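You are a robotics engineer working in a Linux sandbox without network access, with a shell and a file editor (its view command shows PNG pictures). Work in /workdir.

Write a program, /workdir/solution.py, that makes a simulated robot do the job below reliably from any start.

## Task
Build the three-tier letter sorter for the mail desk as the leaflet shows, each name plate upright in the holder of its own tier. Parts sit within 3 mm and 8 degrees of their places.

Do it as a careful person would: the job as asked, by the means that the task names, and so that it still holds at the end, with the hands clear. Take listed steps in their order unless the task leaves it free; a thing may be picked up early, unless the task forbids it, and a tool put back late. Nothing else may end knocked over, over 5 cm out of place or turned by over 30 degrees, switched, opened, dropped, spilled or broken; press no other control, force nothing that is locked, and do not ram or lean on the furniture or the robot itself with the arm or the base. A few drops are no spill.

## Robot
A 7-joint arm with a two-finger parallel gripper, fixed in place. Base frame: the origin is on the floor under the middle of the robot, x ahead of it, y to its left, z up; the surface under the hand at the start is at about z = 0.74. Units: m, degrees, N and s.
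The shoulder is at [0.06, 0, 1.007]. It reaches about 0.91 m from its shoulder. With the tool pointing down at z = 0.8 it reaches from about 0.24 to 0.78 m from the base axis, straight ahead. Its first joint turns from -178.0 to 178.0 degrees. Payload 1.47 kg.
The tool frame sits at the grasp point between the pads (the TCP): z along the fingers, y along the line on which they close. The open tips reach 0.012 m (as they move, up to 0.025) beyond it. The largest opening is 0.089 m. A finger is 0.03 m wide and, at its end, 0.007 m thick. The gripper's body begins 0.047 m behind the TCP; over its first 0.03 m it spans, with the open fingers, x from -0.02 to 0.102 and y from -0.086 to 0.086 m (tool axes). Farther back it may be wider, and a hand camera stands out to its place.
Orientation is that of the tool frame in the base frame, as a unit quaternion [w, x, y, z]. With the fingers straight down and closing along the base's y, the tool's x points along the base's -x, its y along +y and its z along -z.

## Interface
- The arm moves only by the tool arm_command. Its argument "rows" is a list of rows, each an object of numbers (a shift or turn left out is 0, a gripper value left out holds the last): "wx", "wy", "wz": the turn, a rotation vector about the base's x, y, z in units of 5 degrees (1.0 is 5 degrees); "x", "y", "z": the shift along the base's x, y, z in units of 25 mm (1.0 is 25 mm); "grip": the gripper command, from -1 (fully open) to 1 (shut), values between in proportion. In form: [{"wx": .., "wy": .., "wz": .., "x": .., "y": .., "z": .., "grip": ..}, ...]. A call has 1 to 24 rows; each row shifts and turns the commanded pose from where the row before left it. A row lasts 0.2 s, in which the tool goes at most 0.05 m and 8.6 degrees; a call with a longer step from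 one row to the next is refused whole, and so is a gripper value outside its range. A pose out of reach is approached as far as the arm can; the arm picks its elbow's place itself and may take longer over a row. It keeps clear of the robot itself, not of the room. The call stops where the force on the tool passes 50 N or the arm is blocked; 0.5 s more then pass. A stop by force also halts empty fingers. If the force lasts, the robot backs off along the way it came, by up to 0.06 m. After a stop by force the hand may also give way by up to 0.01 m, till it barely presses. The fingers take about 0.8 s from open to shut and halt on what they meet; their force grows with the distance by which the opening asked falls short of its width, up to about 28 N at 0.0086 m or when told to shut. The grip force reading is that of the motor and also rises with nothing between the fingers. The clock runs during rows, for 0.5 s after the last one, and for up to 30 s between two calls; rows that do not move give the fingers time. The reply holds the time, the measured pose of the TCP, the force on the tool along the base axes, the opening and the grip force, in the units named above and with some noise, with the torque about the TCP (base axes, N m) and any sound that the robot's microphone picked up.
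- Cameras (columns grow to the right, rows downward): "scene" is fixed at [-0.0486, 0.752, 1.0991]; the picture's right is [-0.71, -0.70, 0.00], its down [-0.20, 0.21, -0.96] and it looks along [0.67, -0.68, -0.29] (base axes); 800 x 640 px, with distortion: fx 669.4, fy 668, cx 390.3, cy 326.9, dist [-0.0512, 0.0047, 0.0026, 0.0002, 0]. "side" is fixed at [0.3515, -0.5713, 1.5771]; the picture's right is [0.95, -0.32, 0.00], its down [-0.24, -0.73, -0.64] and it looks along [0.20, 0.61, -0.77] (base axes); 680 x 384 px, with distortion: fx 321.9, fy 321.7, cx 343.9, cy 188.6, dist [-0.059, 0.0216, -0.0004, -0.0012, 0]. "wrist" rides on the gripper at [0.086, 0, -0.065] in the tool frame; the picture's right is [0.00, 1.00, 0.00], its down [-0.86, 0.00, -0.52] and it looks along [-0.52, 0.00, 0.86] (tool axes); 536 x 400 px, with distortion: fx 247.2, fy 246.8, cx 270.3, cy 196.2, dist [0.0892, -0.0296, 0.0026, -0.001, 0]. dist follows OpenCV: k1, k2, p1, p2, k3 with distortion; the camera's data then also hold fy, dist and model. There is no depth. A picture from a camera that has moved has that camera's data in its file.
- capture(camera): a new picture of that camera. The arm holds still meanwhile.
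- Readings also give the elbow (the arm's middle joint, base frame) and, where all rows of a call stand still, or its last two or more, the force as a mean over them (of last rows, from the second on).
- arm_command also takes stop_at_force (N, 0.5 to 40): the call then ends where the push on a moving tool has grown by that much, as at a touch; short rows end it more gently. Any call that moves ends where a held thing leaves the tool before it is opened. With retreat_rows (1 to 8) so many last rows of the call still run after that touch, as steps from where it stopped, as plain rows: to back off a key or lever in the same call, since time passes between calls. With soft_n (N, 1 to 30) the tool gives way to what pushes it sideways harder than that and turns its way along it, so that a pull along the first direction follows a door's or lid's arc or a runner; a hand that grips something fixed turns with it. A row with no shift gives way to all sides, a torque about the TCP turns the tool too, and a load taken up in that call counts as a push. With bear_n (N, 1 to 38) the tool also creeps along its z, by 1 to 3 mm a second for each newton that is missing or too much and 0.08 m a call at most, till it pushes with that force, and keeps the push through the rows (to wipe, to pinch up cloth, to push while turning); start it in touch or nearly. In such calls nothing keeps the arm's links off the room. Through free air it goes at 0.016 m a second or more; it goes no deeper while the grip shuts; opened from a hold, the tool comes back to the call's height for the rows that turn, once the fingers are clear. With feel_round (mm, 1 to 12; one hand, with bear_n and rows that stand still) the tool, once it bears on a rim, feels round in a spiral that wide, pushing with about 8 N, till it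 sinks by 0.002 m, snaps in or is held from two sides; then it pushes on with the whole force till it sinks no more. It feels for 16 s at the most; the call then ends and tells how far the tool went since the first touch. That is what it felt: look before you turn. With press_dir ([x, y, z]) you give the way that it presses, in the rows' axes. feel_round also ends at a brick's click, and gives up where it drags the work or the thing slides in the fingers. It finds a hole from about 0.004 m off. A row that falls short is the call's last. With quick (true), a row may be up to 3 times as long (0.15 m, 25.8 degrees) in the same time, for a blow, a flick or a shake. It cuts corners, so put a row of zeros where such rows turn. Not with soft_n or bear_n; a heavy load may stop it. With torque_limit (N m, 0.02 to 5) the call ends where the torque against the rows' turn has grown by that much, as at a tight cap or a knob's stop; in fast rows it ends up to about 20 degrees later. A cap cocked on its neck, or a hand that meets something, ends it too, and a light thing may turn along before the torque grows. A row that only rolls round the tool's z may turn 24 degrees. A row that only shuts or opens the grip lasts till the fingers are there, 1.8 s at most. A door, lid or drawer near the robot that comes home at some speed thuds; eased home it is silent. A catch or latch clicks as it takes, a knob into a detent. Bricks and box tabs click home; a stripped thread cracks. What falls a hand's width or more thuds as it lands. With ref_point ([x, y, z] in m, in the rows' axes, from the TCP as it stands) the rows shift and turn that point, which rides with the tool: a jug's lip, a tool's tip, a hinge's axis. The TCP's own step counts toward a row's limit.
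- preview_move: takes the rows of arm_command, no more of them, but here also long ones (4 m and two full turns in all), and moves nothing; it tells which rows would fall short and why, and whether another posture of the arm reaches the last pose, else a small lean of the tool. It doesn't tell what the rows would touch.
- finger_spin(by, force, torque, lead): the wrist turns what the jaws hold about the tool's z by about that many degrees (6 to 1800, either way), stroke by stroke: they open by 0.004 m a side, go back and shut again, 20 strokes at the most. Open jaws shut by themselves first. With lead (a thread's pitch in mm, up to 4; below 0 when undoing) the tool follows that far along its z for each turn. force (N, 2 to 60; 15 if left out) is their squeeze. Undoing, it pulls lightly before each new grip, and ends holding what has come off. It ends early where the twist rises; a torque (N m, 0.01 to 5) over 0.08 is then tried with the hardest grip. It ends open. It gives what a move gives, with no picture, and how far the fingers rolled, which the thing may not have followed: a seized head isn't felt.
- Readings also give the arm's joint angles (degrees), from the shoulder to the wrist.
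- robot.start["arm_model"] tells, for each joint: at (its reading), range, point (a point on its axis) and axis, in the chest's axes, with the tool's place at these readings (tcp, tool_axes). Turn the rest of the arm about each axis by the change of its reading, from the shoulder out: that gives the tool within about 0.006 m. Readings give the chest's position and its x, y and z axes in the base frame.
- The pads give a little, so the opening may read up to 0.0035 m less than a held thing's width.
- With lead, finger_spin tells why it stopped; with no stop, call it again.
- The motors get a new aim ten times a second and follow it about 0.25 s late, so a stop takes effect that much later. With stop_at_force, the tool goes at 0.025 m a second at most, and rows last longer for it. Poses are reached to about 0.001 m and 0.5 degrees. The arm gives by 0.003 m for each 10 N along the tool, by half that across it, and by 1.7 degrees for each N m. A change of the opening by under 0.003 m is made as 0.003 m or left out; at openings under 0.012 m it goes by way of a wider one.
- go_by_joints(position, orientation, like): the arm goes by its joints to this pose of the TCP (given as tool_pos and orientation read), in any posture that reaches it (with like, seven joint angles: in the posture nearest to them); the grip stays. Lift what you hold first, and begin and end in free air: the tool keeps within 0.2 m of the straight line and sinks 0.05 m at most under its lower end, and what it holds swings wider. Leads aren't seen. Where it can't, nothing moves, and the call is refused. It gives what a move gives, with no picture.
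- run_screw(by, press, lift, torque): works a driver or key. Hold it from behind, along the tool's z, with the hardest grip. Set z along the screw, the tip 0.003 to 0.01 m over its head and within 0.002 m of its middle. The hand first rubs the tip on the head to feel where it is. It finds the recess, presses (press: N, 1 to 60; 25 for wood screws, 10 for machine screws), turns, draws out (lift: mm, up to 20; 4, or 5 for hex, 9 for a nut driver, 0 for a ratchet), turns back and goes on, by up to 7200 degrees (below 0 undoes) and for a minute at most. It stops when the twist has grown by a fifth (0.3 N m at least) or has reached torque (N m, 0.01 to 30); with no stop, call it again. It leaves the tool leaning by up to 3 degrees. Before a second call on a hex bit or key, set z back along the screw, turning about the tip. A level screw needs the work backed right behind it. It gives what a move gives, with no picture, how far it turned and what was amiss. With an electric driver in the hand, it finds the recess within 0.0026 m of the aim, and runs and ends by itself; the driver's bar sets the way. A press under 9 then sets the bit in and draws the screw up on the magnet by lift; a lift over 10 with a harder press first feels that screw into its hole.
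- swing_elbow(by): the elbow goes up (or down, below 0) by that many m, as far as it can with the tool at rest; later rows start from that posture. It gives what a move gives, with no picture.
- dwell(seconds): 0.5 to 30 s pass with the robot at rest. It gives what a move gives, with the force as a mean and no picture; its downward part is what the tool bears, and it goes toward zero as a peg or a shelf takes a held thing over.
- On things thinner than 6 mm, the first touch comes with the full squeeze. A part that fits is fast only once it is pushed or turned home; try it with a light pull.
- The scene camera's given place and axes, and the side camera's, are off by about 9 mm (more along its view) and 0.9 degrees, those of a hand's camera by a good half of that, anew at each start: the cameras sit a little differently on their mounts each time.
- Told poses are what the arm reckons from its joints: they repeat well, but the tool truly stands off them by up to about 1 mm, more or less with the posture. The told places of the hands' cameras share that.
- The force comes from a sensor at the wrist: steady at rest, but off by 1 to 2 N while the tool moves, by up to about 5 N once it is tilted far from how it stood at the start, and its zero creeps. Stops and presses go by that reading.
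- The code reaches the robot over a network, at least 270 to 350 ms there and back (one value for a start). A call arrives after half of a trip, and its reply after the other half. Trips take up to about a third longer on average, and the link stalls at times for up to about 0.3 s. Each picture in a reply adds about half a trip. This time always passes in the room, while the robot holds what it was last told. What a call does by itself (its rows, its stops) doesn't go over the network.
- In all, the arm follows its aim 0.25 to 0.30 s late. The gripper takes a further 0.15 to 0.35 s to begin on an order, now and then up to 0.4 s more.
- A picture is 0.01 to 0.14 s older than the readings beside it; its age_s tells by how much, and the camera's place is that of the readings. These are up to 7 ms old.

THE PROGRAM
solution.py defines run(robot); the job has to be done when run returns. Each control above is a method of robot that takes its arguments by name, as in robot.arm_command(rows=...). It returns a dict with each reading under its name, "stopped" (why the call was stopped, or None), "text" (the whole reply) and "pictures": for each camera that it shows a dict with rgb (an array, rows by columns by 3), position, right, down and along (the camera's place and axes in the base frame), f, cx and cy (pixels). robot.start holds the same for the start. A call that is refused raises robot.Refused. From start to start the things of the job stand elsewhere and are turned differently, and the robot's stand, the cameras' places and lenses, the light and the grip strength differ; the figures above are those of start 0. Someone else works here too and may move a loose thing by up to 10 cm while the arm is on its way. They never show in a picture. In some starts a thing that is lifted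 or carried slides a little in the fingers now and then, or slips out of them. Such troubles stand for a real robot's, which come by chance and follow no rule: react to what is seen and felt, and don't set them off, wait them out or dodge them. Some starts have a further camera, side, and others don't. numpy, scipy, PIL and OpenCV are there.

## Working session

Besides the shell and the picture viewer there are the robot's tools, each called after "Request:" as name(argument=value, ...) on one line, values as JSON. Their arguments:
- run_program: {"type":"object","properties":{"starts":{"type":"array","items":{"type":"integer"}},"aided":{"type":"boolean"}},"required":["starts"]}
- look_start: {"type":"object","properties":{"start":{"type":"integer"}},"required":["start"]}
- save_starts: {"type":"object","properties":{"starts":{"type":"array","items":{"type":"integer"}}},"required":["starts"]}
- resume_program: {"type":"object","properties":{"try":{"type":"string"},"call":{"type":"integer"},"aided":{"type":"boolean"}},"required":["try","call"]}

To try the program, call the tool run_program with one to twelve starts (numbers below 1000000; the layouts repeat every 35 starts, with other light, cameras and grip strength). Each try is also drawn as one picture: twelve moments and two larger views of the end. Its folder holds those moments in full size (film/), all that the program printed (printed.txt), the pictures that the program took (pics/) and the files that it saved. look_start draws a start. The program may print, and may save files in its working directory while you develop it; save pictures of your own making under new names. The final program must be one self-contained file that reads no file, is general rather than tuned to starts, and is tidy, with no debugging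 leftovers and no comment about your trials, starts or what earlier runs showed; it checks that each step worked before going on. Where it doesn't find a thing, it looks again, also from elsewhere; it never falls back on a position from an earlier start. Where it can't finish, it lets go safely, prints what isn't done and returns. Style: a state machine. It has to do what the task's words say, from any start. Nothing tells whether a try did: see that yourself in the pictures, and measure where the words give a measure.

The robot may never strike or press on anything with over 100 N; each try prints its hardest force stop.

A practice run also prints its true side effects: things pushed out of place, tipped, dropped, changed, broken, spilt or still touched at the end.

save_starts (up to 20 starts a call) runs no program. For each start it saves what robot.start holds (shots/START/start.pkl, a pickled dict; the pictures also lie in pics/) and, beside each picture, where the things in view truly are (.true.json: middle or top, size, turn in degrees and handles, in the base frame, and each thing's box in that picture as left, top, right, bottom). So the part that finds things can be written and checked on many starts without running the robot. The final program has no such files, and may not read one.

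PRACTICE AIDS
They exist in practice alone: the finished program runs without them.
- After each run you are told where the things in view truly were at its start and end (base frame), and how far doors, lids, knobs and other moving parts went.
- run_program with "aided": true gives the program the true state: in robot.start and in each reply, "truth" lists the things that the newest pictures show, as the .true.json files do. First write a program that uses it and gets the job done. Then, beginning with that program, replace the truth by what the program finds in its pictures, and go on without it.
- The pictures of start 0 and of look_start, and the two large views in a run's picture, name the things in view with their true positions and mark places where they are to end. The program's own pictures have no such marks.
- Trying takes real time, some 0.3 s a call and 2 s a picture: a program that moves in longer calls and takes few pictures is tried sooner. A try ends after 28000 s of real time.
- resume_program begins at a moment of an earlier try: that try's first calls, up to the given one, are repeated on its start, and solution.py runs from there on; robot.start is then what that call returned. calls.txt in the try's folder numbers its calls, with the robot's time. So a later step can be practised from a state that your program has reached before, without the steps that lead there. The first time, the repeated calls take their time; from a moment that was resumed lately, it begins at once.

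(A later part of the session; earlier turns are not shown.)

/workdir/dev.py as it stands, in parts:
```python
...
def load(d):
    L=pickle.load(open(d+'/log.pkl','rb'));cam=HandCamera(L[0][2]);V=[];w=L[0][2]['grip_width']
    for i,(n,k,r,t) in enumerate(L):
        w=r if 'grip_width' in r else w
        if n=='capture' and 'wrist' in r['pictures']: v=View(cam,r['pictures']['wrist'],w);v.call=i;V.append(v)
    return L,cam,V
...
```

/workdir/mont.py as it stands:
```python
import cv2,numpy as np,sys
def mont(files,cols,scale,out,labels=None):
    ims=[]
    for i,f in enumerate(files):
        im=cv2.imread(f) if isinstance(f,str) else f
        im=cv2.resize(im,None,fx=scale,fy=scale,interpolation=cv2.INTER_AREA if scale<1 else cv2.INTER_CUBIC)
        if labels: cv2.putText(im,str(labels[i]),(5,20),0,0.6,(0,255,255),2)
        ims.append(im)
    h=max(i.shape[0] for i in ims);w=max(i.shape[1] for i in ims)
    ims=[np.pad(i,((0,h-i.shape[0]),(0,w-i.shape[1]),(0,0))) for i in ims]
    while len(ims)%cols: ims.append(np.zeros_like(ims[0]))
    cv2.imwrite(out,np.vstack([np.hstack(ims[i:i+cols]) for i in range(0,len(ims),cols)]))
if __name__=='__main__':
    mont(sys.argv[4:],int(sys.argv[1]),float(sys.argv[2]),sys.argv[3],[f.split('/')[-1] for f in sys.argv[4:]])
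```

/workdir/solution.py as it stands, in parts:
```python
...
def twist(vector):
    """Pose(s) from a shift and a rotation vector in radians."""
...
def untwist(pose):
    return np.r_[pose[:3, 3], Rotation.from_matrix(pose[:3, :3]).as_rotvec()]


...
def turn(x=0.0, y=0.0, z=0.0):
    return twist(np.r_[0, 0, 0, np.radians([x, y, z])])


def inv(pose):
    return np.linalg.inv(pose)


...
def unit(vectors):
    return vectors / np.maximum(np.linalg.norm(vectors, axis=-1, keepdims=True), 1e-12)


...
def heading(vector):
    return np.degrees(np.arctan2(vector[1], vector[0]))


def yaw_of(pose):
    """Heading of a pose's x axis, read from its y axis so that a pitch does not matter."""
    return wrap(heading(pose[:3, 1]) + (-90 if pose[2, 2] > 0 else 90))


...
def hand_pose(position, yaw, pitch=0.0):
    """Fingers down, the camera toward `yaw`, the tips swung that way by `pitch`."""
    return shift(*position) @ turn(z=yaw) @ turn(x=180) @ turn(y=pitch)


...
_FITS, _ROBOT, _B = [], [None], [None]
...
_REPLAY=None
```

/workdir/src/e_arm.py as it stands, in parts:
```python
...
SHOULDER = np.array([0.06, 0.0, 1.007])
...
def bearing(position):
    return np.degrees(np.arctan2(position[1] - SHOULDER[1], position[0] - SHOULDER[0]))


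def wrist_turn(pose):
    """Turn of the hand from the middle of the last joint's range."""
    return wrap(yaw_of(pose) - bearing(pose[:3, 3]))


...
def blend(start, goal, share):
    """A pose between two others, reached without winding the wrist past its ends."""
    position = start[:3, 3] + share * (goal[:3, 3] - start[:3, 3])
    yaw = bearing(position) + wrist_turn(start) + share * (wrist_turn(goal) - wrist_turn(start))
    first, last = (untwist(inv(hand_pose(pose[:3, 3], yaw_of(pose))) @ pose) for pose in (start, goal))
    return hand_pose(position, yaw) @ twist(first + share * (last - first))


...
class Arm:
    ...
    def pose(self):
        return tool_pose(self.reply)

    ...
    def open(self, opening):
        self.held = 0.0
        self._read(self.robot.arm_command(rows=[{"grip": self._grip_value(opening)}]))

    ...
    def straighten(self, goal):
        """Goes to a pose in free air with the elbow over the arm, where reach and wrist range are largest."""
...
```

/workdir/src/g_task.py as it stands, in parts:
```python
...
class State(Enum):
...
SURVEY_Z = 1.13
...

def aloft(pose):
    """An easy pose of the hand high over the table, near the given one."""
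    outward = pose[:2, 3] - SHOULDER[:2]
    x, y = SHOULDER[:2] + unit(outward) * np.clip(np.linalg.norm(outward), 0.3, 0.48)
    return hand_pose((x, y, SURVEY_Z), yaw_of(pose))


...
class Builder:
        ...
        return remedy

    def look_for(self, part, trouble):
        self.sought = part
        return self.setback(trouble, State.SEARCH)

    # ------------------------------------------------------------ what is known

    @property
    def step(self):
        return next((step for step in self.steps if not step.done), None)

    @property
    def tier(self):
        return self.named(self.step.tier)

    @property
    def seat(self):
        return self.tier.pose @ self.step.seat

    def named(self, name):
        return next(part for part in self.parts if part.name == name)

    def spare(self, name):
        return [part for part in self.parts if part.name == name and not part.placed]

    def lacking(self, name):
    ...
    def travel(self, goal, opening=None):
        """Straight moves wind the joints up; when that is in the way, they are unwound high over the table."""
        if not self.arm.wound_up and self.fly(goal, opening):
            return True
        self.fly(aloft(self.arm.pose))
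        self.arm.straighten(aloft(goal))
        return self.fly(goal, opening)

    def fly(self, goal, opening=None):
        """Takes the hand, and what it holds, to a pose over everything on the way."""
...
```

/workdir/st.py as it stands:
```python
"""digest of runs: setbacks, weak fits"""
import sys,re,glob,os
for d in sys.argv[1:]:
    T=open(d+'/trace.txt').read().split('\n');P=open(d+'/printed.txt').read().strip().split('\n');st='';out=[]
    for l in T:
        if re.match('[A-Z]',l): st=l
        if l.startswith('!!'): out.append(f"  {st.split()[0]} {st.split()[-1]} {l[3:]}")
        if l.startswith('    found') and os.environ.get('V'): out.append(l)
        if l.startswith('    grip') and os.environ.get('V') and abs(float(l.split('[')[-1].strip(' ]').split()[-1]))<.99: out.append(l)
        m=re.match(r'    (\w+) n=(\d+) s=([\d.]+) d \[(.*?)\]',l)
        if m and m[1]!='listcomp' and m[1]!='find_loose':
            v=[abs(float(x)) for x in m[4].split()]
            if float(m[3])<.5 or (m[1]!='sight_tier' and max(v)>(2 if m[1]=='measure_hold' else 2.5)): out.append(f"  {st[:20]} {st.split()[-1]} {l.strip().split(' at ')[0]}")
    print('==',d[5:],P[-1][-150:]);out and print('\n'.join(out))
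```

Request:
run_program(starts=[123,129,130,131,132,133,134,135], aided=true)

```text
start 123: the program ran to its end; ended at 922 s after 361 calls; force stops 0; side effects: none; picture: runs/026_start123/film.png
truly, at the start (base frame, m): black letter tier middle [0.548, 0.016, 0.76], turned -91.0 degrees; blue letter tier middle [0.527, 0.264, 0.768], turned -90.0 degrees; tier riser middle [0.455, 0.438, 0.786], turned -90.0 degrees; tier riser middle [0.51, 0.438, 0.786], turned -90.0 degrees; tier riser middle [0.565, 0.438, 0.786], turned -90.0 degrees; tier riser middle [0.62, 0.438, 0.786], turned -90.0 degrees; carrying hoop middle [0.358, 0.26, 0.781], turned 0.0 degrees; red name plate middle [0.358, 0.428, 0.763], turned -90.0 degrees; yellow name plate middle [0.403, 0.428, 0.763], turned -90.0 degrees; white letter tier middle [0.527, -0.224, 0.768], turned -90.0 degrees; tier riser middle [0.455, -0.398, 0.786], turned -90.0 degrees; tier riser middle [0.51, -0.398, 0.786], turned -90.0 degrees; tier riser middle [0.565, -0.398, 0.786], turned -90.0 degrees; tier riser middle [0.62, -0.398, 0.786], turned -90.0 degrees; carrying hoop middle [0.358, -0.22, 0.781], turned 0.0 degrees; green name plate middle [0.375, -0.388, 0.763], turned -90.0 degrees
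truly, at the end (base frame, m): black letter tier middle [0.549, 0.016, 0.76], turned -91.0 degrees; blue letter tier middle [0.55, 0.016, 0.84], turned -91.0 degrees; tier riser middle [0.642, 0.108, 0.8], turned -163.0 degrees; tier riser middle [0.638, -0.08, 0.8], turned 179.0 degrees; tier riser middle [0.472, 0.112, 0.8], turned -92.0 degrees; tier riser middle [0.468, -0.076, 0.8], turned -122.0 degrees; carrying hoop middle [0.554, -0.079, 0.955], turned -91.0 degrees; red name plate middle [0.429, 0.019, 0.759], turned -91.0 degrees; yellow name plate middle [0.43, 0.019, 0.839], turned -91.0 degrees; white letter tier middle [0.551, 0.016, 0.92], turned -91.0 degrees; tier riser middle [0.642, 0.108, 0.88], turned -61.0 degrees; tier riser middle [0.638, -0.08, 0.88], turned -60.0 degrees; tier riser middle [0.472, 0.111, 0.88], turned -31.0 degrees; tier riser middle [0.469, -0.077, 0.88], turned -58.0 degrees; carrying hoop middle [0.558, 0.11, 0.955], turned 89.0 degrees; green name plate middle [0.431, 0.018, 0.919], turned 89.0 degrees
Setback: the riser has slipped out of the fingers.
Setback: the riser has to be taken afresh.
Setback: the riser did not get over its seat.
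Setback: the riser did not get over its seat.
Setback: the riser did not get over its seat.
Setback: the riser did not get over its seat.
Setback: the riser did not get to a resting place.
Setback: the riser has slipped out of the fingers.
The letter sorter is built.

start 129: the program ran to its end; ended at 709 s after 285 calls; force stops 0; side effects: none; picture: runs/026_start129/film.png
truly, at the start (base frame, m): black letter tier middle [0.439, 0.122, 0.76], turned -93.0 degrees; blue letter tier middle [0.427, 0.364, 0.768], turned -90.0 degrees; tier riser middle [0.355, 0.538, 0.786], turned -90.0 degrees; tier riser middle [0.41, 0.538, 0.786], turned -90.0 degrees; tier riser middle [0.465, 0.538, 0.786], turned -90.0 degrees; tier riser middle [0.52, 0.538, 0.786], turned -90.0 degrees; carrying hoop middle [0.258, 0.36, 0.781], turned 0.0 degrees; red name plate middle [0.258, 0.528, 0.763], turned -90.0 degrees; yellow name plate middle [0.303, 0.528, 0.763], turned -90.0 degrees; white letter tier middle [0.431, -0.118, 0.768], turned -90.0 degrees; tier riser middle [0.359, -0.292, 0.786], turned -90.0 degrees; tier riser middle [0.414, -0.292, 0.786], turned -90.0 degrees; tier riser middle [0.469, -0.292, 0.786], turned -90.0 degrees; tier riser middle [0.524, -0.291, 0.786], turned -90.0 degrees; carrying hoop middle [0.262, -0.114, 0.781], turned 0.0 degrees; green name plate middle [0.279, -0.282, 0.763], turned -90.0 degrees
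truly, at the end (base frame, m): black letter tier middle [0.439, 0.122, 0.76], turned -93.0 degrees; blue letter tier middle [0.44, 0.121, 0.84], turned -93.0 degrees; tier riser middle [0.534, 0.212, 0.8], turned -63.0 degrees; tier riser middle [0.525, 0.023, 0.8], turned -93.0 degrees; tier riser middle [0.364, 0.219, 0.8], turned -92.0 degrees; tier riser middle [0.355, 0.031, 0.8], turned -152.0 degrees; carrying hoop middle [0.442, 0.027, 0.955], turned -93.0 degrees; red name plate middle [0.319, 0.127, 0.759], turned -92.0 degrees; yellow name plate middle [0.32, 0.127, 0.839], turned -92.0 degrees; white letter tier middle [0.441, 0.121, 0.92], turned -93.0 degrees; tier riser middle [0.535, 0.211, 0.88], turned -32.0 degrees; tier riser middle [0.526, 0.023, 0.88], turned -62.0 degrees; tier riser middle [0.365, 0.219, 0.88], turned -29.0 degrees; tier riser middle [0.356, 0.031, 0.88], turned -62.0 degrees; carrying hoop middle [0.451, 0.215, 0.955], turned 87.0 degrees; green name plate middle [0.321, 0.127, 0.919], turned 87.0 degrees
The letter sorter is built.

start 130: the program ran to its end; ended at 645 s after 261 calls; force stops 0; side effects: none; picture: runs/026_start130/film.png
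truly, at the start (base frame, m): black letter tier middle [0.479, 0.067, 0.76], turned 85.0 degrees; blue letter tier middle [0.577, 0.314, 0.768], turned -90.0 degrees; tier riser middle [0.505, 0.488, 0.786], turned -90.0 degrees; tier riser middle [0.56, 0.488, 0.786], turned -90.0 degrees; tier riser middle [0.615, 0.488, 0.786], turned -90.0 degrees; tier riser middle [0.67, 0.488, 0.786], turned -90.0 degrees; carrying hoop middle [0.408, 0.31, 0.781], turned 0.0 degrees; red name plate middle [0.408, 0.478, 0.763], turned -90.0 degrees; yellow name plate middle [0.453, 0.478, 0.763], turned -90.0 degrees; white letter tier middle [0.577, -0.174, 0.768], turned -90.0 degrees; tier riser middle [0.505, -0.348, 0.786], turned -90.0 degrees; tier riser middle [0.56, -0.348, 0.786], turned -90.0 degrees; tier riser middle [0.615, -0.348, 0.786], turned -90.0 degrees; tier riser middle [0.67, -0.348, 0.786], turned -90.0 degrees; carrying hoop middle [0.408, -0.17, 0.781], turned 0.0 degrees; green name plate middle [0.425, -0.338, 0.763], turned -90.0 degrees
truly, at the end (base frame, m): black letter tier middle [0.479, 0.068, 0.76], turned 85.0 degrees; blue letter tier middle [0.48, 0.067, 0.84], turned 85.0 degrees; tier riser middle [0.382, -0.019, 0.8], turned -125.0 degrees; tier riser middle [0.398, 0.169, 0.8], turned -95.0 degrees; tier riser middle [0.551, -0.033, 0.8], turned -124.0 degrees; tier riser middle [0.567, 0.154, 0.8], turned -96.0 degrees; carrying hoop middle [0.483, 0.161, 0.955], turned -95.0 degrees; red name plate middle [0.599, 0.058, 0.759], turned -95.0 degrees; yellow name plate middle [0.599, 0.057, 0.839], turned -95.0 degrees; white letter tier middle [0.48, 0.067, 0.92], turned 85.0 degrees; tier riser middle [0.382, -0.019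, 0.88], turned -65.0 degrees; tier riser middle [0.398, 0.169, 0.88], turned -35.0 degrees; tier riser middle [0.552, -0.033, 0.88], turned -64.0 degrees; tier riser middle [0.568, 0.154, 0.88], turned -35.0 degrees; carrying hoop middle [0.467, -0.026, 0.955], turned 85.0 degrees; green name plate middle [0.6, 0.057, 0.919], turned 85.0 degrees
The letter sorter is built.

start 131: the program ran to its end; ended at 673 s after 272 calls; force stops 0; side effects: none; picture: runs/026_start131/film.png
truly, at the start (base frame, m): black letter tier middle [0.451, 0.128, 0.76], turned -91.0 degrees; blue letter tier middle [0.477, 0.364, 0.768], turned -90.0 degrees; tier riser middle [0.405, 0.538, 0.786], turned -90.0 degrees; tier riser middle [0.46, 0.538, 0.786], turned -90.0 degrees; tier riser middle [0.515, 0.538, 0.786], turned -90.0 degrees; tier riser middle [0.57, 0.538, 0.786], turned -90.0 degrees; carrying hoop middle [0.308, 0.36, 0.781], turned 0.0 degrees; red name plate middle [0.308, 0.528, 0.763], turned -90.0 degrees; yellow name plate middle [0.353, 0.528, 0.763], turned -90.0 degrees; white letter tier middle [0.472, -0.115, 0.768], turned -92.0 degrees; tier riser middle [0.394, -0.287, 0.786], turned -92.0 degrees; tier riser middle [0.449, -0.288, 0.786], turned -92.0 degrees; tier riser middle [0.504, -0.29, 0.786], turned -92.0 degrees; tier riser middle [0.559, -0.292, 0.786], turned -92.0 degrees; carrying hoop middle [0.303, -0.105, 0.781], turned -2.0 degrees; green name plate middle [0.314, -0.274, 0.763], turned -92.0 degrees
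truly, at the end (base frame, m): black letter tier middle [0.452, 0.128, 0.76], turned -91.0 degrees; blue letter tier middle [0.453, 0.128, 0.84], turned -91.0 degrees; tier riser middle [0.544, 0.219, 0.8], turned -91.0 degrees; tier riser middle [0.54, 0.031, 0.8], turned -122.0 degrees; tier riser middle [0.374, 0.224, 0.8], turned -92.0 degrees; tier riser middle [0.37, 0.036, 0.8], turned -122.0 degrees; carrying hoop middle [0.457, 0.033, 0.955], turned -91.0 degrees; red name plate middle [0.332, 0.131, 0.759], turned -91.0 degrees; yellow name plate middle [0.332, 0.131, 0.839], turned -91.0 degrees; white letter tier middle [0.454, 0.127, 0.92], turned -91.0 degrees; tier riser middle [0.545, 0.22, 0.88], turned -32.0 degrees; tier riser middle [0.541, 0.031, 0.88], turned -63.0 degrees; tier riser middle [0.375, 0.224, 0.88], turned -32.0 degrees; tier riser middle [0.371, 0.035, 0.88], turned -63.0 degrees; carrying hoop middle [0.461, 0.221, 0.955], turned 89.0 degrees; green name plate middle [0.334, 0.13, 0.919], turned 89.0 degrees
The letter sorter is built.

start 132: the program ran to its end; ended at 678 s after 270 calls; force stops 0; side effects: none; picture: runs/026_start132/film.png
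truly, at the start (base frame, m): black letter tier middle [0.487, 0.121, 0.76], turned -84.0 degrees; blue letter tier middle [0.477, 0.364, 0.768], turned -90.0 degrees; tier riser middle [0.405, 0.538, 0.786], turned -90.0 degrees; tier riser middle [0.46, 0.538, 0.786], turned -90.0 degrees; tier riser middle [0.515, 0.538, 0.786], turned -90.0 degrees; tier riser middle [0.57, 0.538, 0.786], turned -90.0 degrees; carrying hoop middle [0.308, 0.36, 0.781], turned 0.0 degrees; red name plate middle [0.308, 0.528, 0.763], turned -90.0 degrees; yellow name plate middle [0.353, 0.528, 0.763], turned -90.0 degrees; white letter tier middle [0.477, -0.124, 0.768], turned -90.0 degrees; tier riser middle [0.405, -0.298, 0.786], turned -90.0 degrees; tier riser middle [0.46, -0.298, 0.786], turned -90.0 degrees; tier riser middle [0.515, -0.298, 0.786], turned -90.0 degrees; tier riser middle [0.57, -0.298, 0.786], turned -90.0 degrees; carrying hoop middle [0.308, -0.12, 0.781], turned 0.0 degrees; green name plate middle [0.325, -0.288, 0.763], turned -90.0 degrees
truly, at the end (base frame, m): black letter tier middle [0.487, 0.121, 0.76], turned -84.0 degrees; blue letter tier middle [0.488, 0.122, 0.84], turned -84.0 degrees; tier riser middle [0.567, 0.225, 0.8], turned -84.0 degrees; tier riser middle [0.588, 0.038, 0.8], turned -54.0 degrees; tier riser middle [0.398, 0.206, 0.8], turned -88.0 degrees; tier riser middle [0.419, 0.019, 0.8], turned -143.0 degrees; carrying hoop middle [0.505, 0.029, 0.955], turned -84.0 degrees; red name plate middle [0.368, 0.108, 0.759], turned -84.0 degrees; yellow name plate middle [0.369, 0.108, 0.839], turned -83.0 degrees; white letter tier middle [0.489, 0.122, 0.92], turned -84.0 degrees; tier riser middle [0.568, 0.225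, 0.88], turned -19.0 degrees; tier riser middle [0.589, 0.038, 0.88], turned -53.0 degrees; tier riser middle [0.399, 0.207, 0.88], turned -23.0 degrees; tier riser middle [0.42, 0.019, 0.88], turned -51.0 degrees; carrying hoop middle [0.484, 0.216, 0.955], turned 96.0 degrees; green name plate middle [0.37, 0.109, 0.919], turned 97.0 degrees
Setback: the hoop did not go in as expected.
The letter sorter is built.

start 133: the program ran to its end; ended at 817 s after 317 calls; force stops 0; side effects: none; picture: runs/026_start133/film.png
truly, at the start (base frame, m): black letter tier middle [0.418, 0.022, 0.76], turned -91.0 degrees; blue letter tier middle [0.427, 0.264, 0.768], turned -90.0 degrees; tier riser middle [0.355, 0.438, 0.786], turned -90.0 degrees; tier riser middle [0.41, 0.438, 0.786], turned -90.0 degrees; tier riser middle [0.465, 0.438, 0.786], turned -90.0 degrees; tier riser middle [0.52, 0.438, 0.786], turned -90.0 degrees; carrying hoop middle [0.258, 0.26, 0.781], turned 0.0 degrees; red name plate middle [0.258, 0.428, 0.763], turned -90.0 degrees; yellow name plate middle [0.303, 0.428, 0.763], turned -90.0 degrees; white letter tier middle [0.424, -0.236, 0.768], turned -95.0 degrees; tier riser middle [0.338, -0.403, 0.786], turned -95.0 degrees; tier riser middle [0.392, -0.408, 0.786], turned -95.0 degrees; tier riser middle [0.447, -0.412, 0.786], turned -95.0 degrees; tier riser middle [0.502, -0.417, 0.786], turned -95.0 degrees; carrying hoop middle [0.257, -0.217, 0.781], turned -5.0 degrees; green name plate middle [0.259, -0.386, 0.763], turned -95.0 degrees
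truly, at the end (base frame, m): black letter tier middle [0.418, 0.022, 0.76], turned -91.0 degrees; blue letter tier middle [0.419, 0.023, 0.84], turned -91.0 degrees; tier riser middle [0.51, 0.115, 0.8], turned -91.0 degrees; tier riser middle [0.507, -0.073, 0.8], turned -150.0 degrees; tier riser middle [0.34, 0.118, 0.8], turned -95.0 degrees; tier riser middle [0.337, -0.07, 0.8], turned -123.0 degrees; carrying hoop middle [0.424, -0.072, 0.955], turned -91.0 degrees; red name plate middle [0.298, 0.024, 0.759], turned -91.0 degrees; yellow name plate middle [0.3, 0.024, 0.839], turned -91.0 degrees; white letter tier middle [0.42, 0.022, 0.92], turned -91.0 degrees; tier riser middle [0.511, 0.115, 0.88], turned -35.0 degrees; tier riser middle [0.508, -0.073, 0.88], turned -58.0 degrees; tier riser middle [0.341, 0.117, 0.88], turned -36.0 degrees; tier riser middle [0.338, -0.07, 0.88], turned -66.0 degrees; carrying hoop middle [0.427, 0.116, 0.955], turned 89.0 degrees; green name plate middle [0.298, 0.024, 0.919], turned 89.0 degrees
Setback: the yellow plate has slipped out of the fingers.
Setback: the hoop has slipped out of the fingers.
Setback: the hoop has to be taken afresh.
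The letter sorter is built.

start 134: the program ran to its end; ended at 809 s after 308 calls; force stops 0; side effects: none; picture: runs/026_start134/film.png
truly, at the start (base frame, m): black letter tier middle [0.564, 0.005, 0.76], turned -90.0 degrees; blue letter tier middle [0.577, 0.264, 0.768], turned -90.0 degrees; tier riser middle [0.505, 0.438, 0.786], turned -90.0 degrees; tier riser middle [0.56, 0.438, 0.786], turned -90.0 degrees; tier riser middle [0.615, 0.438, 0.786], turned -90.0 degrees; tier riser middle [0.67, 0.438, 0.786], turned -90.0 degrees; carrying hoop middle [0.408, 0.26, 0.781], turned 0.0 degrees; red name plate middle [0.408, 0.428, 0.763], turned -90.0 degrees; yellow name plate middle [0.453, 0.428, 0.763], turned -90.0 degrees; white letter tier middle [0.577, -0.224, 0.768], turned -90.0 degrees; tier riser middle [0.505, -0.398, 0.786], turned -90.0 degrees; tier riser middle [0.56, -0.398, 0.786], turned -90.0 degrees; tier riser middle [0.615, -0.398, 0.786], turned -90.0 degrees; tier riser middle [0.67, -0.398, 0.786], turned -90.0 degrees; carrying hoop middle [0.408, -0.22, 0.781], turned 0.0 degrees; green name plate middle [0.425, -0.388, 0.763], turned -90.0 degrees
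truly, at the end (base frame, m): black letter tier middle [0.565, 0.005, 0.76], turned -90.0 degrees; blue letter tier middle [0.565, 0.005, 0.84], turned -90.0 degrees; tier riser middle [0.656, 0.098, 0.8], turned -91.0 degrees; tier riser middle [0.655, -0.09, 0.8], turned -123.0 degrees; tier riser middle [0.485, 0.099, 0.8], turned -121.0 degrees; tier riser middle [0.485, -0.089, 0.8], turned -121.0 degrees; carrying hoop middle [0.572, -0.09, 0.955], turned -90.0 degrees; red name plate middle [0.445, 0.005, 0.759], turned -90.0 degrees; yellow name plate middle [0.445, 0.004, 0.839], turned -90.0 degrees; white letter tier middle [0.566, 0.005, 0.92], turned -90.0 degrees; tier riser middle [0.656, 0.099, 0.88], turned -59.0 degrees; tier riser middle [0.656, -0.089, 0.88], turned -60.0 degrees; tier riser middle [0.486, 0.099, 0.88], turned -58.0 degrees; tier riser middle [0.486, -0.089, 0.88], turned -60.0 degrees; carrying hoop middle [0.571, 0.098, 0.955], turned 90.0 degrees; green name plate middle [0.447, 0.004, 0.919], turned -90.0 degrees
Setback: the green plate has slipped out of the fingers.
Setback: the green plate stands a little aside.
Setback: the green plate has slipped out of the fingers.
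Setback: the green plate has to be taken afresh.
The letter sorter is built.

start 135: the program ran to its end; ended at 641 s after 259 calls; force stops 0; side effects: none; picture: runs/026_start135/film.png
truly, at the start (base frame, m): black letter tier middle [0.496, 0.027, 0.76], turned -92.0 degrees; blue letter tier middle [0.527, 0.264, 0.768], turned -90.0 degrees; tier riser middle [0.455, 0.438, 0.786], turned -90.0 degrees; tier riser middle [0.51, 0.438, 0.786], turned -90.0 degrees; tier riser middle [0.565, 0.438, 0.786], turned -90.0 degrees; tier riser middle [0.62, 0.438, 0.786], turned -90.0 degrees; carrying hoop middle [0.358, 0.26, 0.781], turned 0.0 degrees; red name plate middle [0.358, 0.428, 0.763], turned -90.0 degrees; yellow name plate middle [0.403, 0.428, 0.763], turned -90.0 degrees; white letter tier middle [0.527, -0.238, 0.768], turned -93.0 degrees; tier riser middle [0.462, -0.398, 0.786], turned -86.0 degrees; tier riser middle [0.517, -0.395, 0.786], turned -86.0 degrees; tier riser middle [0.572, -0.391, 0.786], turned -86.0 degrees; tier riser middle [0.627, -0.388, 0.786], turned -86.0 degrees; carrying hoop middle [0.354, -0.227, 0.781], turned 4.0 degrees; green name plate middle [0.382, -0.394, 0.763], turned -86.0 degrees
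truly, at the end (base frame, m): black letter tier middle [0.497, 0.027, 0.76], turned -92.0 degrees; blue letter tier middle [0.498, 0.027, 0.84], turned -92.0 degrees; tier riser middle [0.59, 0.118, 0.8], turned -123.0 degrees; tier riser middle [0.584, -0.07, 0.8], turned -122.0 degrees; tier riser middle [0.42, 0.123, 0.8], turned -92.0 degrees; tier riser middle [0.414, -0.065, 0.8], turned -122.0 degrees; carrying hoop middle [0.501, -0.067, 0.955], turned -92.0 degrees; red name plate middle [0.376, 0.031, 0.759], turned -92.0 degrees; yellow name plate middle [0.378, 0.03, 0.839], turned -91.0 degrees; white letter tier middle [0.499, 0.027, 0.92], turned -92.0 degrees; tier riser middle [0.591, 0.118, 0.88], turned -57.0 degrees; tier riser middle [0.585, -0.07, 0.88], turned -58.0 degrees; tier riser middle [0.421, 0.123, 0.88], turned -28.0 degrees; tier riser middle [0.415, -0.065, 0.88], turned -58.0 degrees; carrying hoop middle [0.507, 0.121, 0.955], turned 88.0 degrees; green name plate middle [0.379, 0.031, 0.919], turned 89.0 degrees
The letter sorter is built.
```

```bash
cd /workdir; V=1 python st.py runs/026_*; grep -n "did not get over" runs/026_start123/trace.txt | head -2
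```

```text
== 026_start123 The letter sorter is built.
  LOST 70] the riser has slipped out of the fingers
    found None
    found ('[604.5 129.  747.4]', '[-0.7  0.7  0. ]', -47)
    grip riser ready False w 0.015 cost 143 269 lean 25 part [604.5 129.  747.4] [-0.7  0.7  0. ]
  SET_DOWN 92] the riser has to be taken afresh
    found ('[568.9  -8.7 751.6]', '[ 0.5 -0.9  0. ]', -58)
    grip riser ready True w 0.015 cost 0 8 lean 52 part [568.9  -8.7 751.6] [ 0.5 -0.9  0. ]
  AIM 113] the riser did not get over its seat
  AIM 115] the riser did not get over its seat
  AIM 117] the riser did not get over its seat
  AIM 119] the riser did not get over its seat
  SET_DOWN 121] the riser did not get to a resting place
  LOST 125] the riser has slipped out of the fingers
    found ('[541.   57.  751.5]', '[ 0.4 -0.9  0. ]', -65)
    grip riser ready True w 0.015 cost 0 5 lean 52 part [541.   57.  751.5] [ 0.4 -0.9  0. ]
  AIM white tier onto  293] measure_hold n=87 s=0.71 d [ 0.2 -0.8  1.6  1.5  2.1 -0.1]
== 026_start129 The letter sorter is built.
  AIM riser onto the b 192] measure_hold n=79 s=0.65 d [ 0.1  0.1  4.1 -0.   0.7 -0. ]
== 026_start130 The letter sorter is built.
  INSPECT green plate  213] refit n=60 s=0.66 d [ 0.8  0.  -0.1 -0.   0.  -2.7]
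== 026_start131 The letter sorter is built.
  VERIFY hoop onto the 268] verify n=75 s=0.84 d [-0.2 -0.4 -2.6 -0.4  1.3 -0.1]
== 026_start132 The letter sorter is built.
  AIM riser onto the b 72] measure_hold n=75 s=0.60 d [-1.6 -0.2  8.7  0.   0.8  0. ]
  AIM riser onto the b 132] measure_hold n=81 s=0.71 d [-0.2 -0.3  8.7 -0.3  0.6  0. ]
  AIM riser onto the b 178] measure_hold n=78 s=0.70 d [-0.  -0.3  2.2 -0.1  0.1 -0. ]
  PROBE 251] the hoop did not go in as expected
== 026_start133 The letter sorter is built.
  LOST 124] the yellow plate has slipped out of the fingers
    found ('[315.5 263.3 762.6]', '[ 0. -0.  1.]', -83)
  LOST 251] the hoop has slipped out of the fingers
    found ('[ 266.1 -177.9  757.7]', '[ 1.   0.1 -0.1]', 98)
    grip hoop ready False w 0.008 cost 102 104 lean 0 part [ 266.1 -177.9  757.7] [ 1.   0.1 -0.1]
  SET_DOWN 267] the hoop has to be taken afresh
    found ('[502.1 -19.6 877.2]', '[-0.1 -0.1  1. ]', -139)
== 026_start134 The letter sorter is built.
  INSPECT red plate on 23] refit n=58 s=0.85 d [-0.1 -2.6 -0.  -0.  -0.   0.2]
  VERIFY riser onto th 189] verify n=68 s=0.70 d [-1.   0.1 -2.9 -0.2 -0.5  0. ]
  LOST 212] the green plate has slipped out of the fingers
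    found ('[ 427.8 -388.6  762.3]', '[ 0.2 -0.   1. ]', 90)
  INSPECT green plate  222] refit n=91 s=0.70 d [ 4.6  4.1 -0.3  2.  -0.2 -1. ]
  INSPECT 222] the green plate stands a little aside
  LOST 231] the green plate has slipped out of the fingers
    found ('[ 364.4 -348.4  746.1]', '[-0.9  0.4 -0.1]', -82)
    grip green plate ready False w 0.06 cost 130 144 lean 0 part [ 364.4 -348.4  746.1] [-0.9  0.4 -0.1]
  SET_DOWN 245] the green plate has to be taken afresh
    found ('[586.1 -23.2 905.5]', '[-0.5  0.9  0. ]', -173)
    grip green plate ready True w 0.06 cost 0 11 lean 52 part [586.1 -23.2 905.5] [-0.5  0.9  0. ]
== 026_start135 The letter sorter is built.
174:!! the riser did not get over its seat
178:!! the riser did not get over its seat
```

```bash
cd /workdir; sed -n 108,225p runs/026_start123/trace.txt | cut -c1-190; python - <<'E'
import pickle,numpy as np
L=pickle.load(open('runs/026_start123/log.pkl','rb'))
for n in range(108,127):
    name,k,r,_=L[n]
    if name!='capture': print(n,name,r['joint angles'],r['orientation'],r['stopped'], r['text'][-200:].replace('\n',' ') if n in (112,113) else '')
E
```

```text
LOST riser onto the black tier [after call 70]
  #71 arm_c 1 t 205.7 [618.4  90.3 889.3] F [0.7, 0.1, 0.1] w 34.9 j3 22.4 
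  #72 arm_c 4 t 207.3 [617.7  90.5 939.8] F [0.3, 0.0, -0.6] w 34.9 j3 23.0 
!! the riser has slipped out of the fingers
SEARCH riser onto the black tier [after call 72]
  #73 arm_c 24 t 213.8 [616.   76.9 943.9] F [0.4, 0.2, -0.2] w 88.8 j3 0.5 
  #74 arm_c 3 t 215.3 [615.8  76.9 943.7] F [0.1, 0.4, -0.5] w 88.8 j3 0.6 
  #75 capture
  #76 arm_c 20 t 220.7 [633.6  93.1 945.4] F [-0.1, 0.1, -0.1] w 88.8 j3 14.5 
  #77 capture
  #78 arm_c 20 t 226.1 [611.2 104.  945.3] F [0.0, -0.1, 0.0] w 88.8 j3 32.8 
  #79 capture
    follow_stack n=1251 s=0.64 d [-0.4  0.5 -0.3  0.   0.  -0. ] at [553.4  16.7 740.1] -1.2
    find_loose n=246 s=0.34 d [-0.8  2.   0.4  2.5 -0.2 -0. ] at [639.6 110.9 800.5] -1.2
    found None
  #80 arm_c 24 t 239.9 [643.1  44.7 934.4] F [0.3, 0.1, -0.4] w 88.8 j3 5.7 
  #81 arm_c 6 t 242.0 [646.8  36.1 932.5] F [-0.2, -0.3, -0.4] w 88.8 j3 2.7 
  #82 capture
  #83 arm_c 18 t 247.0 [673.6 122.5 933.2] F [0.3, -0.1, -0.6] w 88.8 j3 18.3 
  #84 capture
  #85 arm_c 11 t 250.5 [629.3 151.8 932. ] F [0.2, 0.2, -0.1] w 88.8 j3 27.0 
  #86 capture
    follow_stack n=1323 s=0.64 d [-0.3 -0.1 -0.1  0.   0.   0. ] at [553.1  16.5 740. ] -1.2
    find_loose n=241 s=0.25 d [ 0.7  0.5 -1.  -0.  -3.9 -0. ] at [640.7 109.3 799. ] -1.2
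    found ('[604.5 129.  747.4]', '[-0.7  0.7  0. ]', -47)
INSPECT riser onto the black tier [after call 86]
  #87 arm_c 14 t 262.7 [600.4 132.6 819.4] F [0.2, -0.5, 0.4] w 27.3 j3 41.9 
GRASP riser onto the black tier [after call 87]
    grip riser ready False w 0.015 cost 143 269 lean 25 part [604.5 129.  747.4] [-0.7  0.7  0. ]
  #88 arm_c 24 t 268.4 [600.4 132.5 772.5] F [-0.2, -0.5, 2.7] w 27.3 j3 39.8 
  #89 arm_c 18 t 270.3 [600.4 132.4 772.4] F [0.1, -0.5, 0.8] w 27.3 j3 39.7 stopped in row 5: the force on the tool changed by as much as was aske
  #90 arm_c 2 t 271.5 [600.6 133.3 772.4] F [0.1, -0.5, 0.0] w 27.3 j3 39.7 
  #91 arm_c 1 t 273.0 [600.5 132.9 772.3] F [-0.6, -1.6, 0.3] w 14.7 j3 39.6 
  #92 arm_c 4 t 274.6 [600.7 133.8 798. ] F [-0.7, -0.7, 0.1] w 14.7 j3 40.8 
SET_DOWN riser onto the black tier [after call 92]
  #93 arm_c 10 t 277.8 [565.   -4.9 802.6] F [0.4, -0.2, -0.2] w 14.7 j3 39.1 
  #94 arm_c 16 t 280.6 [565.7  -4.5 776.1] F [-0.1, -1.0, 0.5] w 14.7 j3 37.7 stopped in row 10: the force on the tool changed by as much as was ask
  #95 arm_c 1 t 281.7 [565.8  -4.3 776.1] F [0.4, -0.3, -0.1] w 14.7 j3 37.7 
  #96 arm_c 1 t 283.1 [565.8  -4.3 776.1] F [0.2, -0.6, 0.1] w 26.9 j3 37.7 
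  #97 arm_c 4 t 284.8 [565.3  -4.2 826.5] F [-0.1, -0.3, 0.1] w 26.9 j3 40.1 
  #98 dwell 0 t 286.5 [565.3  -4.4 826.5] F [0.1, -0.3, 0.2] w 26.9 j3 40.1 
!! the riser has to be taken afresh
SEARCH riser onto the black tier [after call 98]
  #99 arm_c 11 t 289.7 [ 539.7   -4.5 1130.2] F [0.4, 0.1, -0.2] w 26.9 j3 43.9 
  #100 go_by 0 t 295.1 [ 539.7  -21.9 1129.8] F [0.4, 0.0, -0.6] w 26.9 j3 8.4 
  #101 arm_c 10 t 299.0 [563.9 -22.9 908.6] F [0.9, 0.0, -0.6] w 88.8 j3 8.7 
  #102 capture
  #103 arm_c 20 t 304.3 [583.2 -10.2 908.7] F [0.7, -0.1, -0.5] w 88.8 j3 15.6 
  #104 capture
  #105 arm_c 20 t 309.7 [563.5   3.7 908.7] F [0.4, -0.4, -0.1] w 88.8 j3 26.9 
  #106 capture
    follow_stack n=1328 s=0.63 d [ 1.2  0.3  0.1  0.   0.  -0.1] at [554.3  16.9 740.2] -1.3
    found ('[568.9  -8.7 751.6]', '[ 0.5 -0.9  0. ]', -58)
INSPECT riser onto the black tier [after call 106]
  #107 arm_c 24 t 324.1 [561.6   7.1 855.9] F [0.2, 1.0, -1.4] w 26.9 j3 -57.7 
  #108 arm_c 5 t 325.9 [560.9   6.5 822. ] F [-0.1, 0.7, -1.4] w 26.9 j3 -47.3 
GRASP riser onto the black tier [after call 108]
    grip riser ready True w 0.015 cost 0 8 lean 52 part [568.9  -8.7 751.6] [ 0.5 -0.9  0. ]
  #109 arm_c 24 t 331.6 [561.    5.7 774.3] F [0.1, 0.9, -1.6] w 26.9 j3 -40.9 
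  #110 arm_c 18 t 334.3 [560.8   5.7 771.1] F [-0.1, 0.7, -0.5] w 26.9 j3 -40.7 stopped in row 10: the force on the tool changed by as much as was ask
  #111 arm_c 2 t 335.5 [560.9   5.7 771.1] F [0.1, 0.7, -1.0] w 26.9 j3 -40.7 
  #112 arm_c 1 t 337.4 [561.1   5.6 771.3] F [0.2, 0.8, -1.1] w 14.7 j3 -41.1 
  #113 arm_c 4 t 339.0 [560.5   5.1 796.3] F [0.3, 1.0, -2.0] w 14.7 j3 -41.4 
AIM riser onto the black tier [after call 113]
  #114 arm_c 13 t 341.9 [ 541.2    5.4 1086.9] F [0.5, -0.3, -1.0] w 14.7 j3 -1.8 
  #115 arm_c 24 t 344.2 [ 553.6   21.9 1054. ] F [0.3, -0.2, -0.7] w 14.7 j3 5.5 
!! the riser did not get over its seat
AIM riser onto the black tier [after call 115]
  #116 arm_c 6 t 345.6 [ 552.2   21.7 1056.1] F [0.4, -0.1, -0.8] w 14.7 j3 5.6 
  #117 arm_c 14 t 347.1 [ 552.8   22.7 1053.9] F [0.2, -0.4, -0.4] w 14.7 j3 5.5 
!! the riser did not get over its seat
AIM riser onto the black tier [after call 117]
  #118 arm_c 6 t 348.4 [ 551.4   22.3 1056.9] F [0.3, -0.2, -1.0] w 14.7 j3 5.6 
  #119 arm_c 24 t 350.0 [ 551.5   24.8 1052.5] F [0.0, 0.2, -0.7] w 14.7 j3 6.9 
!! the riser did not get over its seat
AIM riser onto the black tier [after call 119]
  #120 arm_c 6 t 351.4 [ 550.6   25.3 1056. ] F [0.3, 0.1, -1.0] w 14.7 j3 6.9 
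  #121 arm_c 18 t 352.9 [ 550.4   24.9 1053.4] F [-0.2, -0.3, -1.3] w 14.7 j3 6.9 
!! the riser did not get over its seat
SET_DOWN riser onto the black tier [after call 121]
  #122 arm_c 6 t 354.5 [ 550.    26.  1055.9] F [0.1, -0.2, -0.9] w 14.7 j3 7.1 
  #123 arm_c 24 t 358.6 [560.2   2.5 929. ] F [0.4, -0.4, -0.6] w 14.7 j3 113.3 
!! the riser did not get to a resting place
SET_DOWN riser onto the black tier [after call 123]
  #124 arm_c 10 t 360.3 [556.1   3.8 951.4] F [0.2, -0.1, -0.5] w 14.7 j3 111.8 
  #125 arm_c 21 t 365.8 [533.5  51.5 811.5] F [0.3, 0.3, -0.7] w 0.0 j3 51.0 stopped in row 21: the held thing left the tool; the commanded pose is
LOST riser onto the black tier [after call 125]
  #126 arm_c 1 t 367.4 [533.5  51.6 811.7] F [0.4, 0.5, -1.0] w 26.9 j3 51.1 
  #127 arm_c 4 t 369.0 [534.2  51.2 861.2] F [0.4, 0.7, -1.2] w 26.9 j3 54.3 
!! the riser has slipped out of the fingers
SEARCH riser onto the black tier [after call 127]
  #128 arm_c 14 t 372.2 [ 534.    51.8 1081.4] F [0.3, -0.2, -0.5] w 26.9 j3 24.7 
  #129 go_by 0 t 379.0 [ 534.9   28.8 1130.4] F [-0.1, -0.1, -0.6] w 26.9 j3 11.7 
  #130 arm_c 10 t 383.0 [534.2  29.  908.3] F [0.5, -0.2, -0.9] w 88.8 j3 12.9 
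  #131 capture
  #132 arm_c 20 t 388.4 [553.5  44.8 908.3] F [-0.2, -0.1, -0.3] w 88.8 j3 14.0 
  #133 capture
  #134 arm_c 20 t 393.8 [530.8  56.2 908. ] F [0.6, -0.2, -0.5] w 88.8 j3 15.0 
  #135 capture
    follow_stack n=1295 s=0.66 d [ 0.  -0.  -0.1  0.   0.  -0. ] at [554.3  16.8 740.1] -1.3
    found ('[541.   57.  751.5]', '[ 0.4 -0.9  0. ]', -65)
INSPECT riser onto the black tier [after call 135]
  #136 arm_c 11 t 405.7 [548.   43.  821.9] F [-0.9, -1.3, 0.7] w 27.3 j3 17.8 
GRASP riser onto the black tier [after call 136]
    grip riser ready True w 0.015 cost 0 5 lean 52 part [541.   57.  751.5] [ 0.4 -0.9  0. ]
  #137 arm_c 24 t 411.3 [548.3  41.7 773.9] F [-0.5, -1.1, 0.4] w 27.3 j3 17.3 
  #138 arm_c 18 t 413.7 [548.2  41.6 772. ] F [-1.0, -1.0, 1.3] w 27.3 j3 17.3 stopped in row 8: the force on the tool changed by as much as was aske
  #139 arm_c 2 t 414.9 [548.2  41.6 772. ] F [-1.1, -1.2, 0.8] w 27.3 j3 17.3 
  #140 arm_c 1 t 416.6 [548.2  41.7 772. ] F [-0.7, -1.0, 0.7] w 14.7 j3 17.3 
  #141 arm_c 4 t 418.2 [548.3  41.8 797.3] F [-1.0, -1.0, 0.0] w 14.7 j3 17.8 
AIM riser onto the black tier [after call 141]
  #142 arm_c 20 t 423.1 [624.3 118.7 854.6] F [-0.1, -0.1, -1.0] w 14.7 j3 5.8 
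  #143 capture
    measure_hold n=77 s=0.63 d [-1.5 -0.2  0.4  0.  -0.9  0. ] at [642.6 107.5 838.6] 59.0
    refit n=185 s=0.61 d [ 1.5 -1.9 -0.5 -0.1  0.  -0.2] at [555.8  14.8 739.6] -1.6
INSERT riser onto the black tier [after call 143]
    goal riser -0.67997 0.52351 0.5134 0.62536 0.41723 0.85202 -0.31619 0.11782 -0.60295 -0.00079 -0.79778 0.81586 0.0 0.0 0.0 1.0
  #144 arm_c 1 t 424.7 [625.9 118.7 847.8] F [0.1, 0.2, -1.3] w 14.7 j3 6.0 
108 arm_command [61.7, 56.1, -47.3, 99.3, 156.4, -37.9, -71.6] [0.219, 0.784, -0.442, 0.378] None 
109 arm_command [58.4, 60.7, -40.9, 98.4, 150.6, -36.0, -61.9] [0.219, 0.784, -0.442, 0.378] None 
110 arm_command [58.4, 61.1, -40.7, 98.4, 150.4, -35.8, -61.4] [0.219, 0.783, -0.442, 0.378] stopped in row 10: the force on the tool changed by as much as was asked; the commanded pose now lies on the row's line, as far along as the tool got 
111 arm_command [58.3, 61.1, -40.7, 98.3, 150.4, -35.8, -61.4] [0.22, 0.783, -0.442, 0.378] None 
112 arm_command [58.8, 61.5, -41.1, 98.5, 150.3, -35.6, -60.8] [0.219, 0.781, -0.442, 0.382] None -60.8] elbow: [0.233, 0.218, 1.112] joints allow a turn about the tool's z of: [250.0, -140.0] chest position: [-0.0001, 0.0002, 1.0071] chest axes: [[1.0, 0.0, 0.0], [0.0, 1.0, 0.0], [0.0, 0.0, 1.0]]
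113 arm_command [58.9, 57.4, -41.4, 99.8, 148.8, -37.2, -62.1] [0.219, 0.782, -0.442, 0.382] None 2.1] elbow: [0.2281, 0.2118, 1.131] joints allow a turn about the tool's z of: [260.0, -140.0] chest position: [-0.0001, 0.0002, 1.0071] chest axes: [[1.0, 0.0, 0.0], [0.0, 1.0, 0.0], [0.0, 0.0, 1.0]]
114 arm_command [4.3, 35.7, -1.8, 46.7, 175.2, -94.3, -118.9] [0.029, 0.871, -0.489, 0.051] None 
115 arm_command [0.7, 41.3, 5.5, 43.4, 176.0, -94.6, -137.0] [0.0, 0.944, -0.33, 0.007] None 
116 arm_command [0.7, 40.9, 5.6, 43.7, 176.0, -94.7, -137.0] [0.0, 0.944, -0.33, 0.007] None 
117 arm_command [0.8, 40.9, 5.5, 44.2, 176.0, -94.3, -136.3] [0.0, 0.942, -0.335, 0.007] None 
118 arm_command [0.7, 40.7, 5.6, 44.0, 176.0, -94.6, -136.4] [0.0, 0.942, -0.335, 0.007] None 
119 arm_command [0.2, 41.1, 6.9, 44.1, 175.8, -94.6, -139.6] [-0.004, 0.953, -0.304, 0.002] None 
120 arm_command [0.3, 41.2, 6.9, 43.5, 175.7, -95.1, -139.5] [-0.004, 0.953, -0.304, 0.002] None 
121 arm_command [0.0, 40.3, 6.9, 45.3, 176.1, -94.0, -138.6] [-0.007, 0.95, -0.312, 0.003] None 
122 arm_command [0.0, 40.4, 7.1, 44.8, 176.1, -94.4, -138.6] [-0.007, 0.95, -0.312, 0.002] None 
123 arm_command [-47.9, 86.3, 113.3, 95.3, 94.7, -94.8, -174.9] [-0.06, 0.916, 0.369, 0.145] None 
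124 arm_command [-47.1, 80.9, 111.8, 92.1, 99.6, -94.8, -175.6] [-0.056, 0.918, 0.37, 0.131] None 
125 arm_command [-10.6, 51.1, 51.0, 106.3, 99.7, -74.7, -39.4] [0.152, 0.827, -0.476, 0.258] stopped in row 21: the held thing left the tool; the commanded pose is now the measured one 
126 arm_command [-10.6, 51.1, 51.1, 106.3, 99.7, -74.7, -39.5] [0.152, 0.827, -0.476, 0.258] None 
```

```bash
cd /workdir; cp -r src src_026; python - <<'E'
import re
def sub(f,a,b):
    s=open(f).read(); assert s.count(a)==1,(f,a,s.count(a)); open(f,'w').write(s.replace(a,b))
sub('src/e_arm.py','''    """A pose between two others, reached without winding the wrist past its ends."""
    position = start[:3, 3] + share * (goal[:3, 3] - start[:3, 3])
    yaw = bearing(position) + wrist_turn(start) + share * (wrist_turn(goal) - wrist_turn(start))
    first, last = (untwist(inv(hand_pose(pose[:3, 3], yaw_of(pose))) @ pose) for pose in (start, goal))
    return hand_pose(position, yaw) @ twist(first + share * (last - first))
''','''    """A pose between two others, on a way that neither winds the wrist past its ends nor flips it over."""
    position = start[:3, 3] + share * (goal[:3, 3] - start[:3, 3])
    swing = wrist_turn(goal) - wrist_turn(start)
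    first, last = (untwist(inv(hand_pose(pose[:3, 3], yaw_of(pose))) @ pose) for pose in (start, goal))
    lean = first + share * (last - first)
    if np.degrees(np.linalg.norm(lean)) > 15:
        lean *= 1 - min(1, abs(swing) / 90) * 4 * share * (1 - share) * (1 - 15 / np.degrees(np.linalg.norm(lean)))
    return hand_pose(position, bearing(position) + wrist_turn(start) + share * swing) @ twist(lean)
''')
sub('src/e_arm.py','''    @property
    def wound_up(self):
        """Whether the elbow has swung far aside or the wrist has flipped over."""
        _, _, swing, _, roll, bend, _ = self.reply["joint angles"]
        return abs(swing) > (60 if self.held else 35) or abs(roll) > 130 or bend < 0
''','''    @property
    def flipped(self):
        """Whether the wrist has rolled over, so that it bends the wrong way."""
        *_, roll, bend, _ = self.reply["joint angles"]
        return abs(roll) > 130 or bend < 0

    @property
    def wound_up(self):
        """Whether the elbow has swung far aside or the wrist has flipped."""
        return abs(self.reply["joint angles"][2]) > (60 if self.held else 35) or self.flipped
''')
sub('src/g_task.py','''def aloft(pose):
    """An easy pose of the hand high over the table, near the given one."""
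    outward = pose[:2, 3] - SHOULDER[:2]
    x, y = SHOULDER[:2] + unit(outward) * np.clip(np.linalg.norm(outward), 0.3, 0.48)
    return hand_pose((x, y, SURVEY_Z), yaw_of(pose))
''','''def aloft(pose, lean=0):
    """An easy pose of the hand high over the table, near the given one, with the fingers swung outward by `lean`."""
    outward = pose[:2, 3] - SHOULDER[:2]
    x, y = SHOULDER[:2] + unit(outward) * np.clip(np.linalg.norm(outward), 0.3, 0.48)
    return hand_pose((x, y, SURVEY_Z), heading(outward), lean) @ turn(z=-wrist_turn(pose))
''')
sub('src/g_task.py','''        self.fly(aloft(self.arm.pose))
        self.arm.straighten(aloft(goal))
        return self.fly(goal, opening)
''','''        if self.arm.flipped:
            in_line_with_forearm = aloft(self.arm.pose, lean=55)
            self.fly(in_line_with_forearm)
            self.arm.straighten(in_line_with_forearm)
        self.fly(aloft(self.arm.pose))
        self.arm.straighten(aloft(goal))
        return self.fly(goal, opening)
''')
E
./mk.sh runs/026_start123 113; cat > stop.py <<'E'

_STOP_AFTER = 1
_to = Builder.tick_off
def _to2(self):
    s = _to(self)
    return State.DONE if len(_ROBOT[0].log) > _REPLAY[1] + 1 else s
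Builder.tick_off = _to2
E
cat stop.py >> solution.py; cat runs/026_start123/calls.txt | sed -n 110,118p
```

```text
110 334.3 s arm_command
111 335.5 s arm_command
112 337.4 s arm_command
113 339.0 s arm_command
114 341.9 s arm_command
115 344.2 s arm_command
116 345.6 s arm_command
117 347.1 s arm_command
118 348.4 s arm_command
```

```bash
cd /workdir; cat rp.py; timeout 500 python rp.py runs/026_start123 113 2>&1 | tail -8
```

```text
"""offline replay of a logged run with the present code"""
import io,contextlib,sys,glob,pickle,numpy as np,cv2
exec(''.join(open(f).read() for f in sorted(glob.glob('/workdir/src/*.py')))+open('/workdir/devlog.py').read())
from mont import mont
np.set_printoptions(precision=2,suppress=True,linewidth=170)
FITS=_FITS;TRACE=_TRACE;U=_U
def replay(d,upto=None):
    L=pickle.load(open(d+'/log.pkl','rb'));_TRACE.clear();_FITS.clear()
    _ROBOT[0]=r=_Logged(None,L,upto or len(L)-1)
    try:
        with contextlib.redirect_stdout(io.StringIO()): _run(r)
    except (StopIteration,AssertionError) as e: print('replay ends',repr(e))
    return L,_B[0]
def draw(v,items,s=2,crop=None):
    im=cv2.resize(np.clip(v.image[...,::-1],0,255).astype(np.uint8),None,fx=s,fy=s,interpolation=cv2.INTER_CUBIC)
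    for it,col in zip(items,[(0,0,255),(0,255,0),(255,255,0)]*9):
        P,_=v.outline(it[0],it[1],it[2] if len(it)>2 else ())
        for p in v.pixels(apply(inv(v.pose)@it[1],P)): cv2.circle(im,tuple(np.int32((p*s+(s-1)/2)*16)),8+3*s,col,-1,cv2.LINE_AA,4)
    return im if crop is None else im[crop[1]*s:crop[3]*s,crop[0]*s:crop[2]*s]
def show(call,s=2,crop=None):
    F=[f for f in _FITS if f[1]==call];return draw(F[0][2][-1],[(f[3],f[5].pose,f[6]) for f in F],s,crop)
if __name__=='__main__':
    replay(sys.argv[1],max(map(int,sys.argv[3:]))+1);ims=[show(int(c),int(sys.argv[2])) for c in sys.argv[3:]];mont(ims,min(2,len(ims)),1,'v/a.png',sys.argv[3:])
Traceback (most recent call last):
  File "/workdir/rp.py", line 23, in <module>
    replay(sys.argv[1],max(map(int,sys.argv[3:]))+1);ims=[show(int(c),int(sys.argv[2])) for c in sys.argv[3:]];mont(ims,min(2,len(ims)),1,'v/a.png',sys.argv[3:])
                       ~~~^^^^^^^^^^^^^^^^^^^^^^^
ValueError: max() iterable argument is empty
```

```bash
cd /workdir; cat > oldblend.py <<'E'

_nb = blend
def blend(start, goal, share):
    if len(_ROBOT[0].log) > _REPLAY[1]: return _nb(start, goal, share)
    position = start[:3, 3] + share * (goal[:3, 3] - start[:3, 3])
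    yaw = bearing(position) + wrist_turn(start) + share * (wrist_turn(goal) - wrist_turn(start))
    first, last = (untwist(inv(hand_pose(pose[:3, 3], yaw_of(pose))) @ pose) for pose in (start, goal))
    return hand_pose(position, yaw) @ twist(first + share * (last - first))
E
cat oldblend.py >> solution.py; python -m py_compile solution.py
```

```text
(no output)
```

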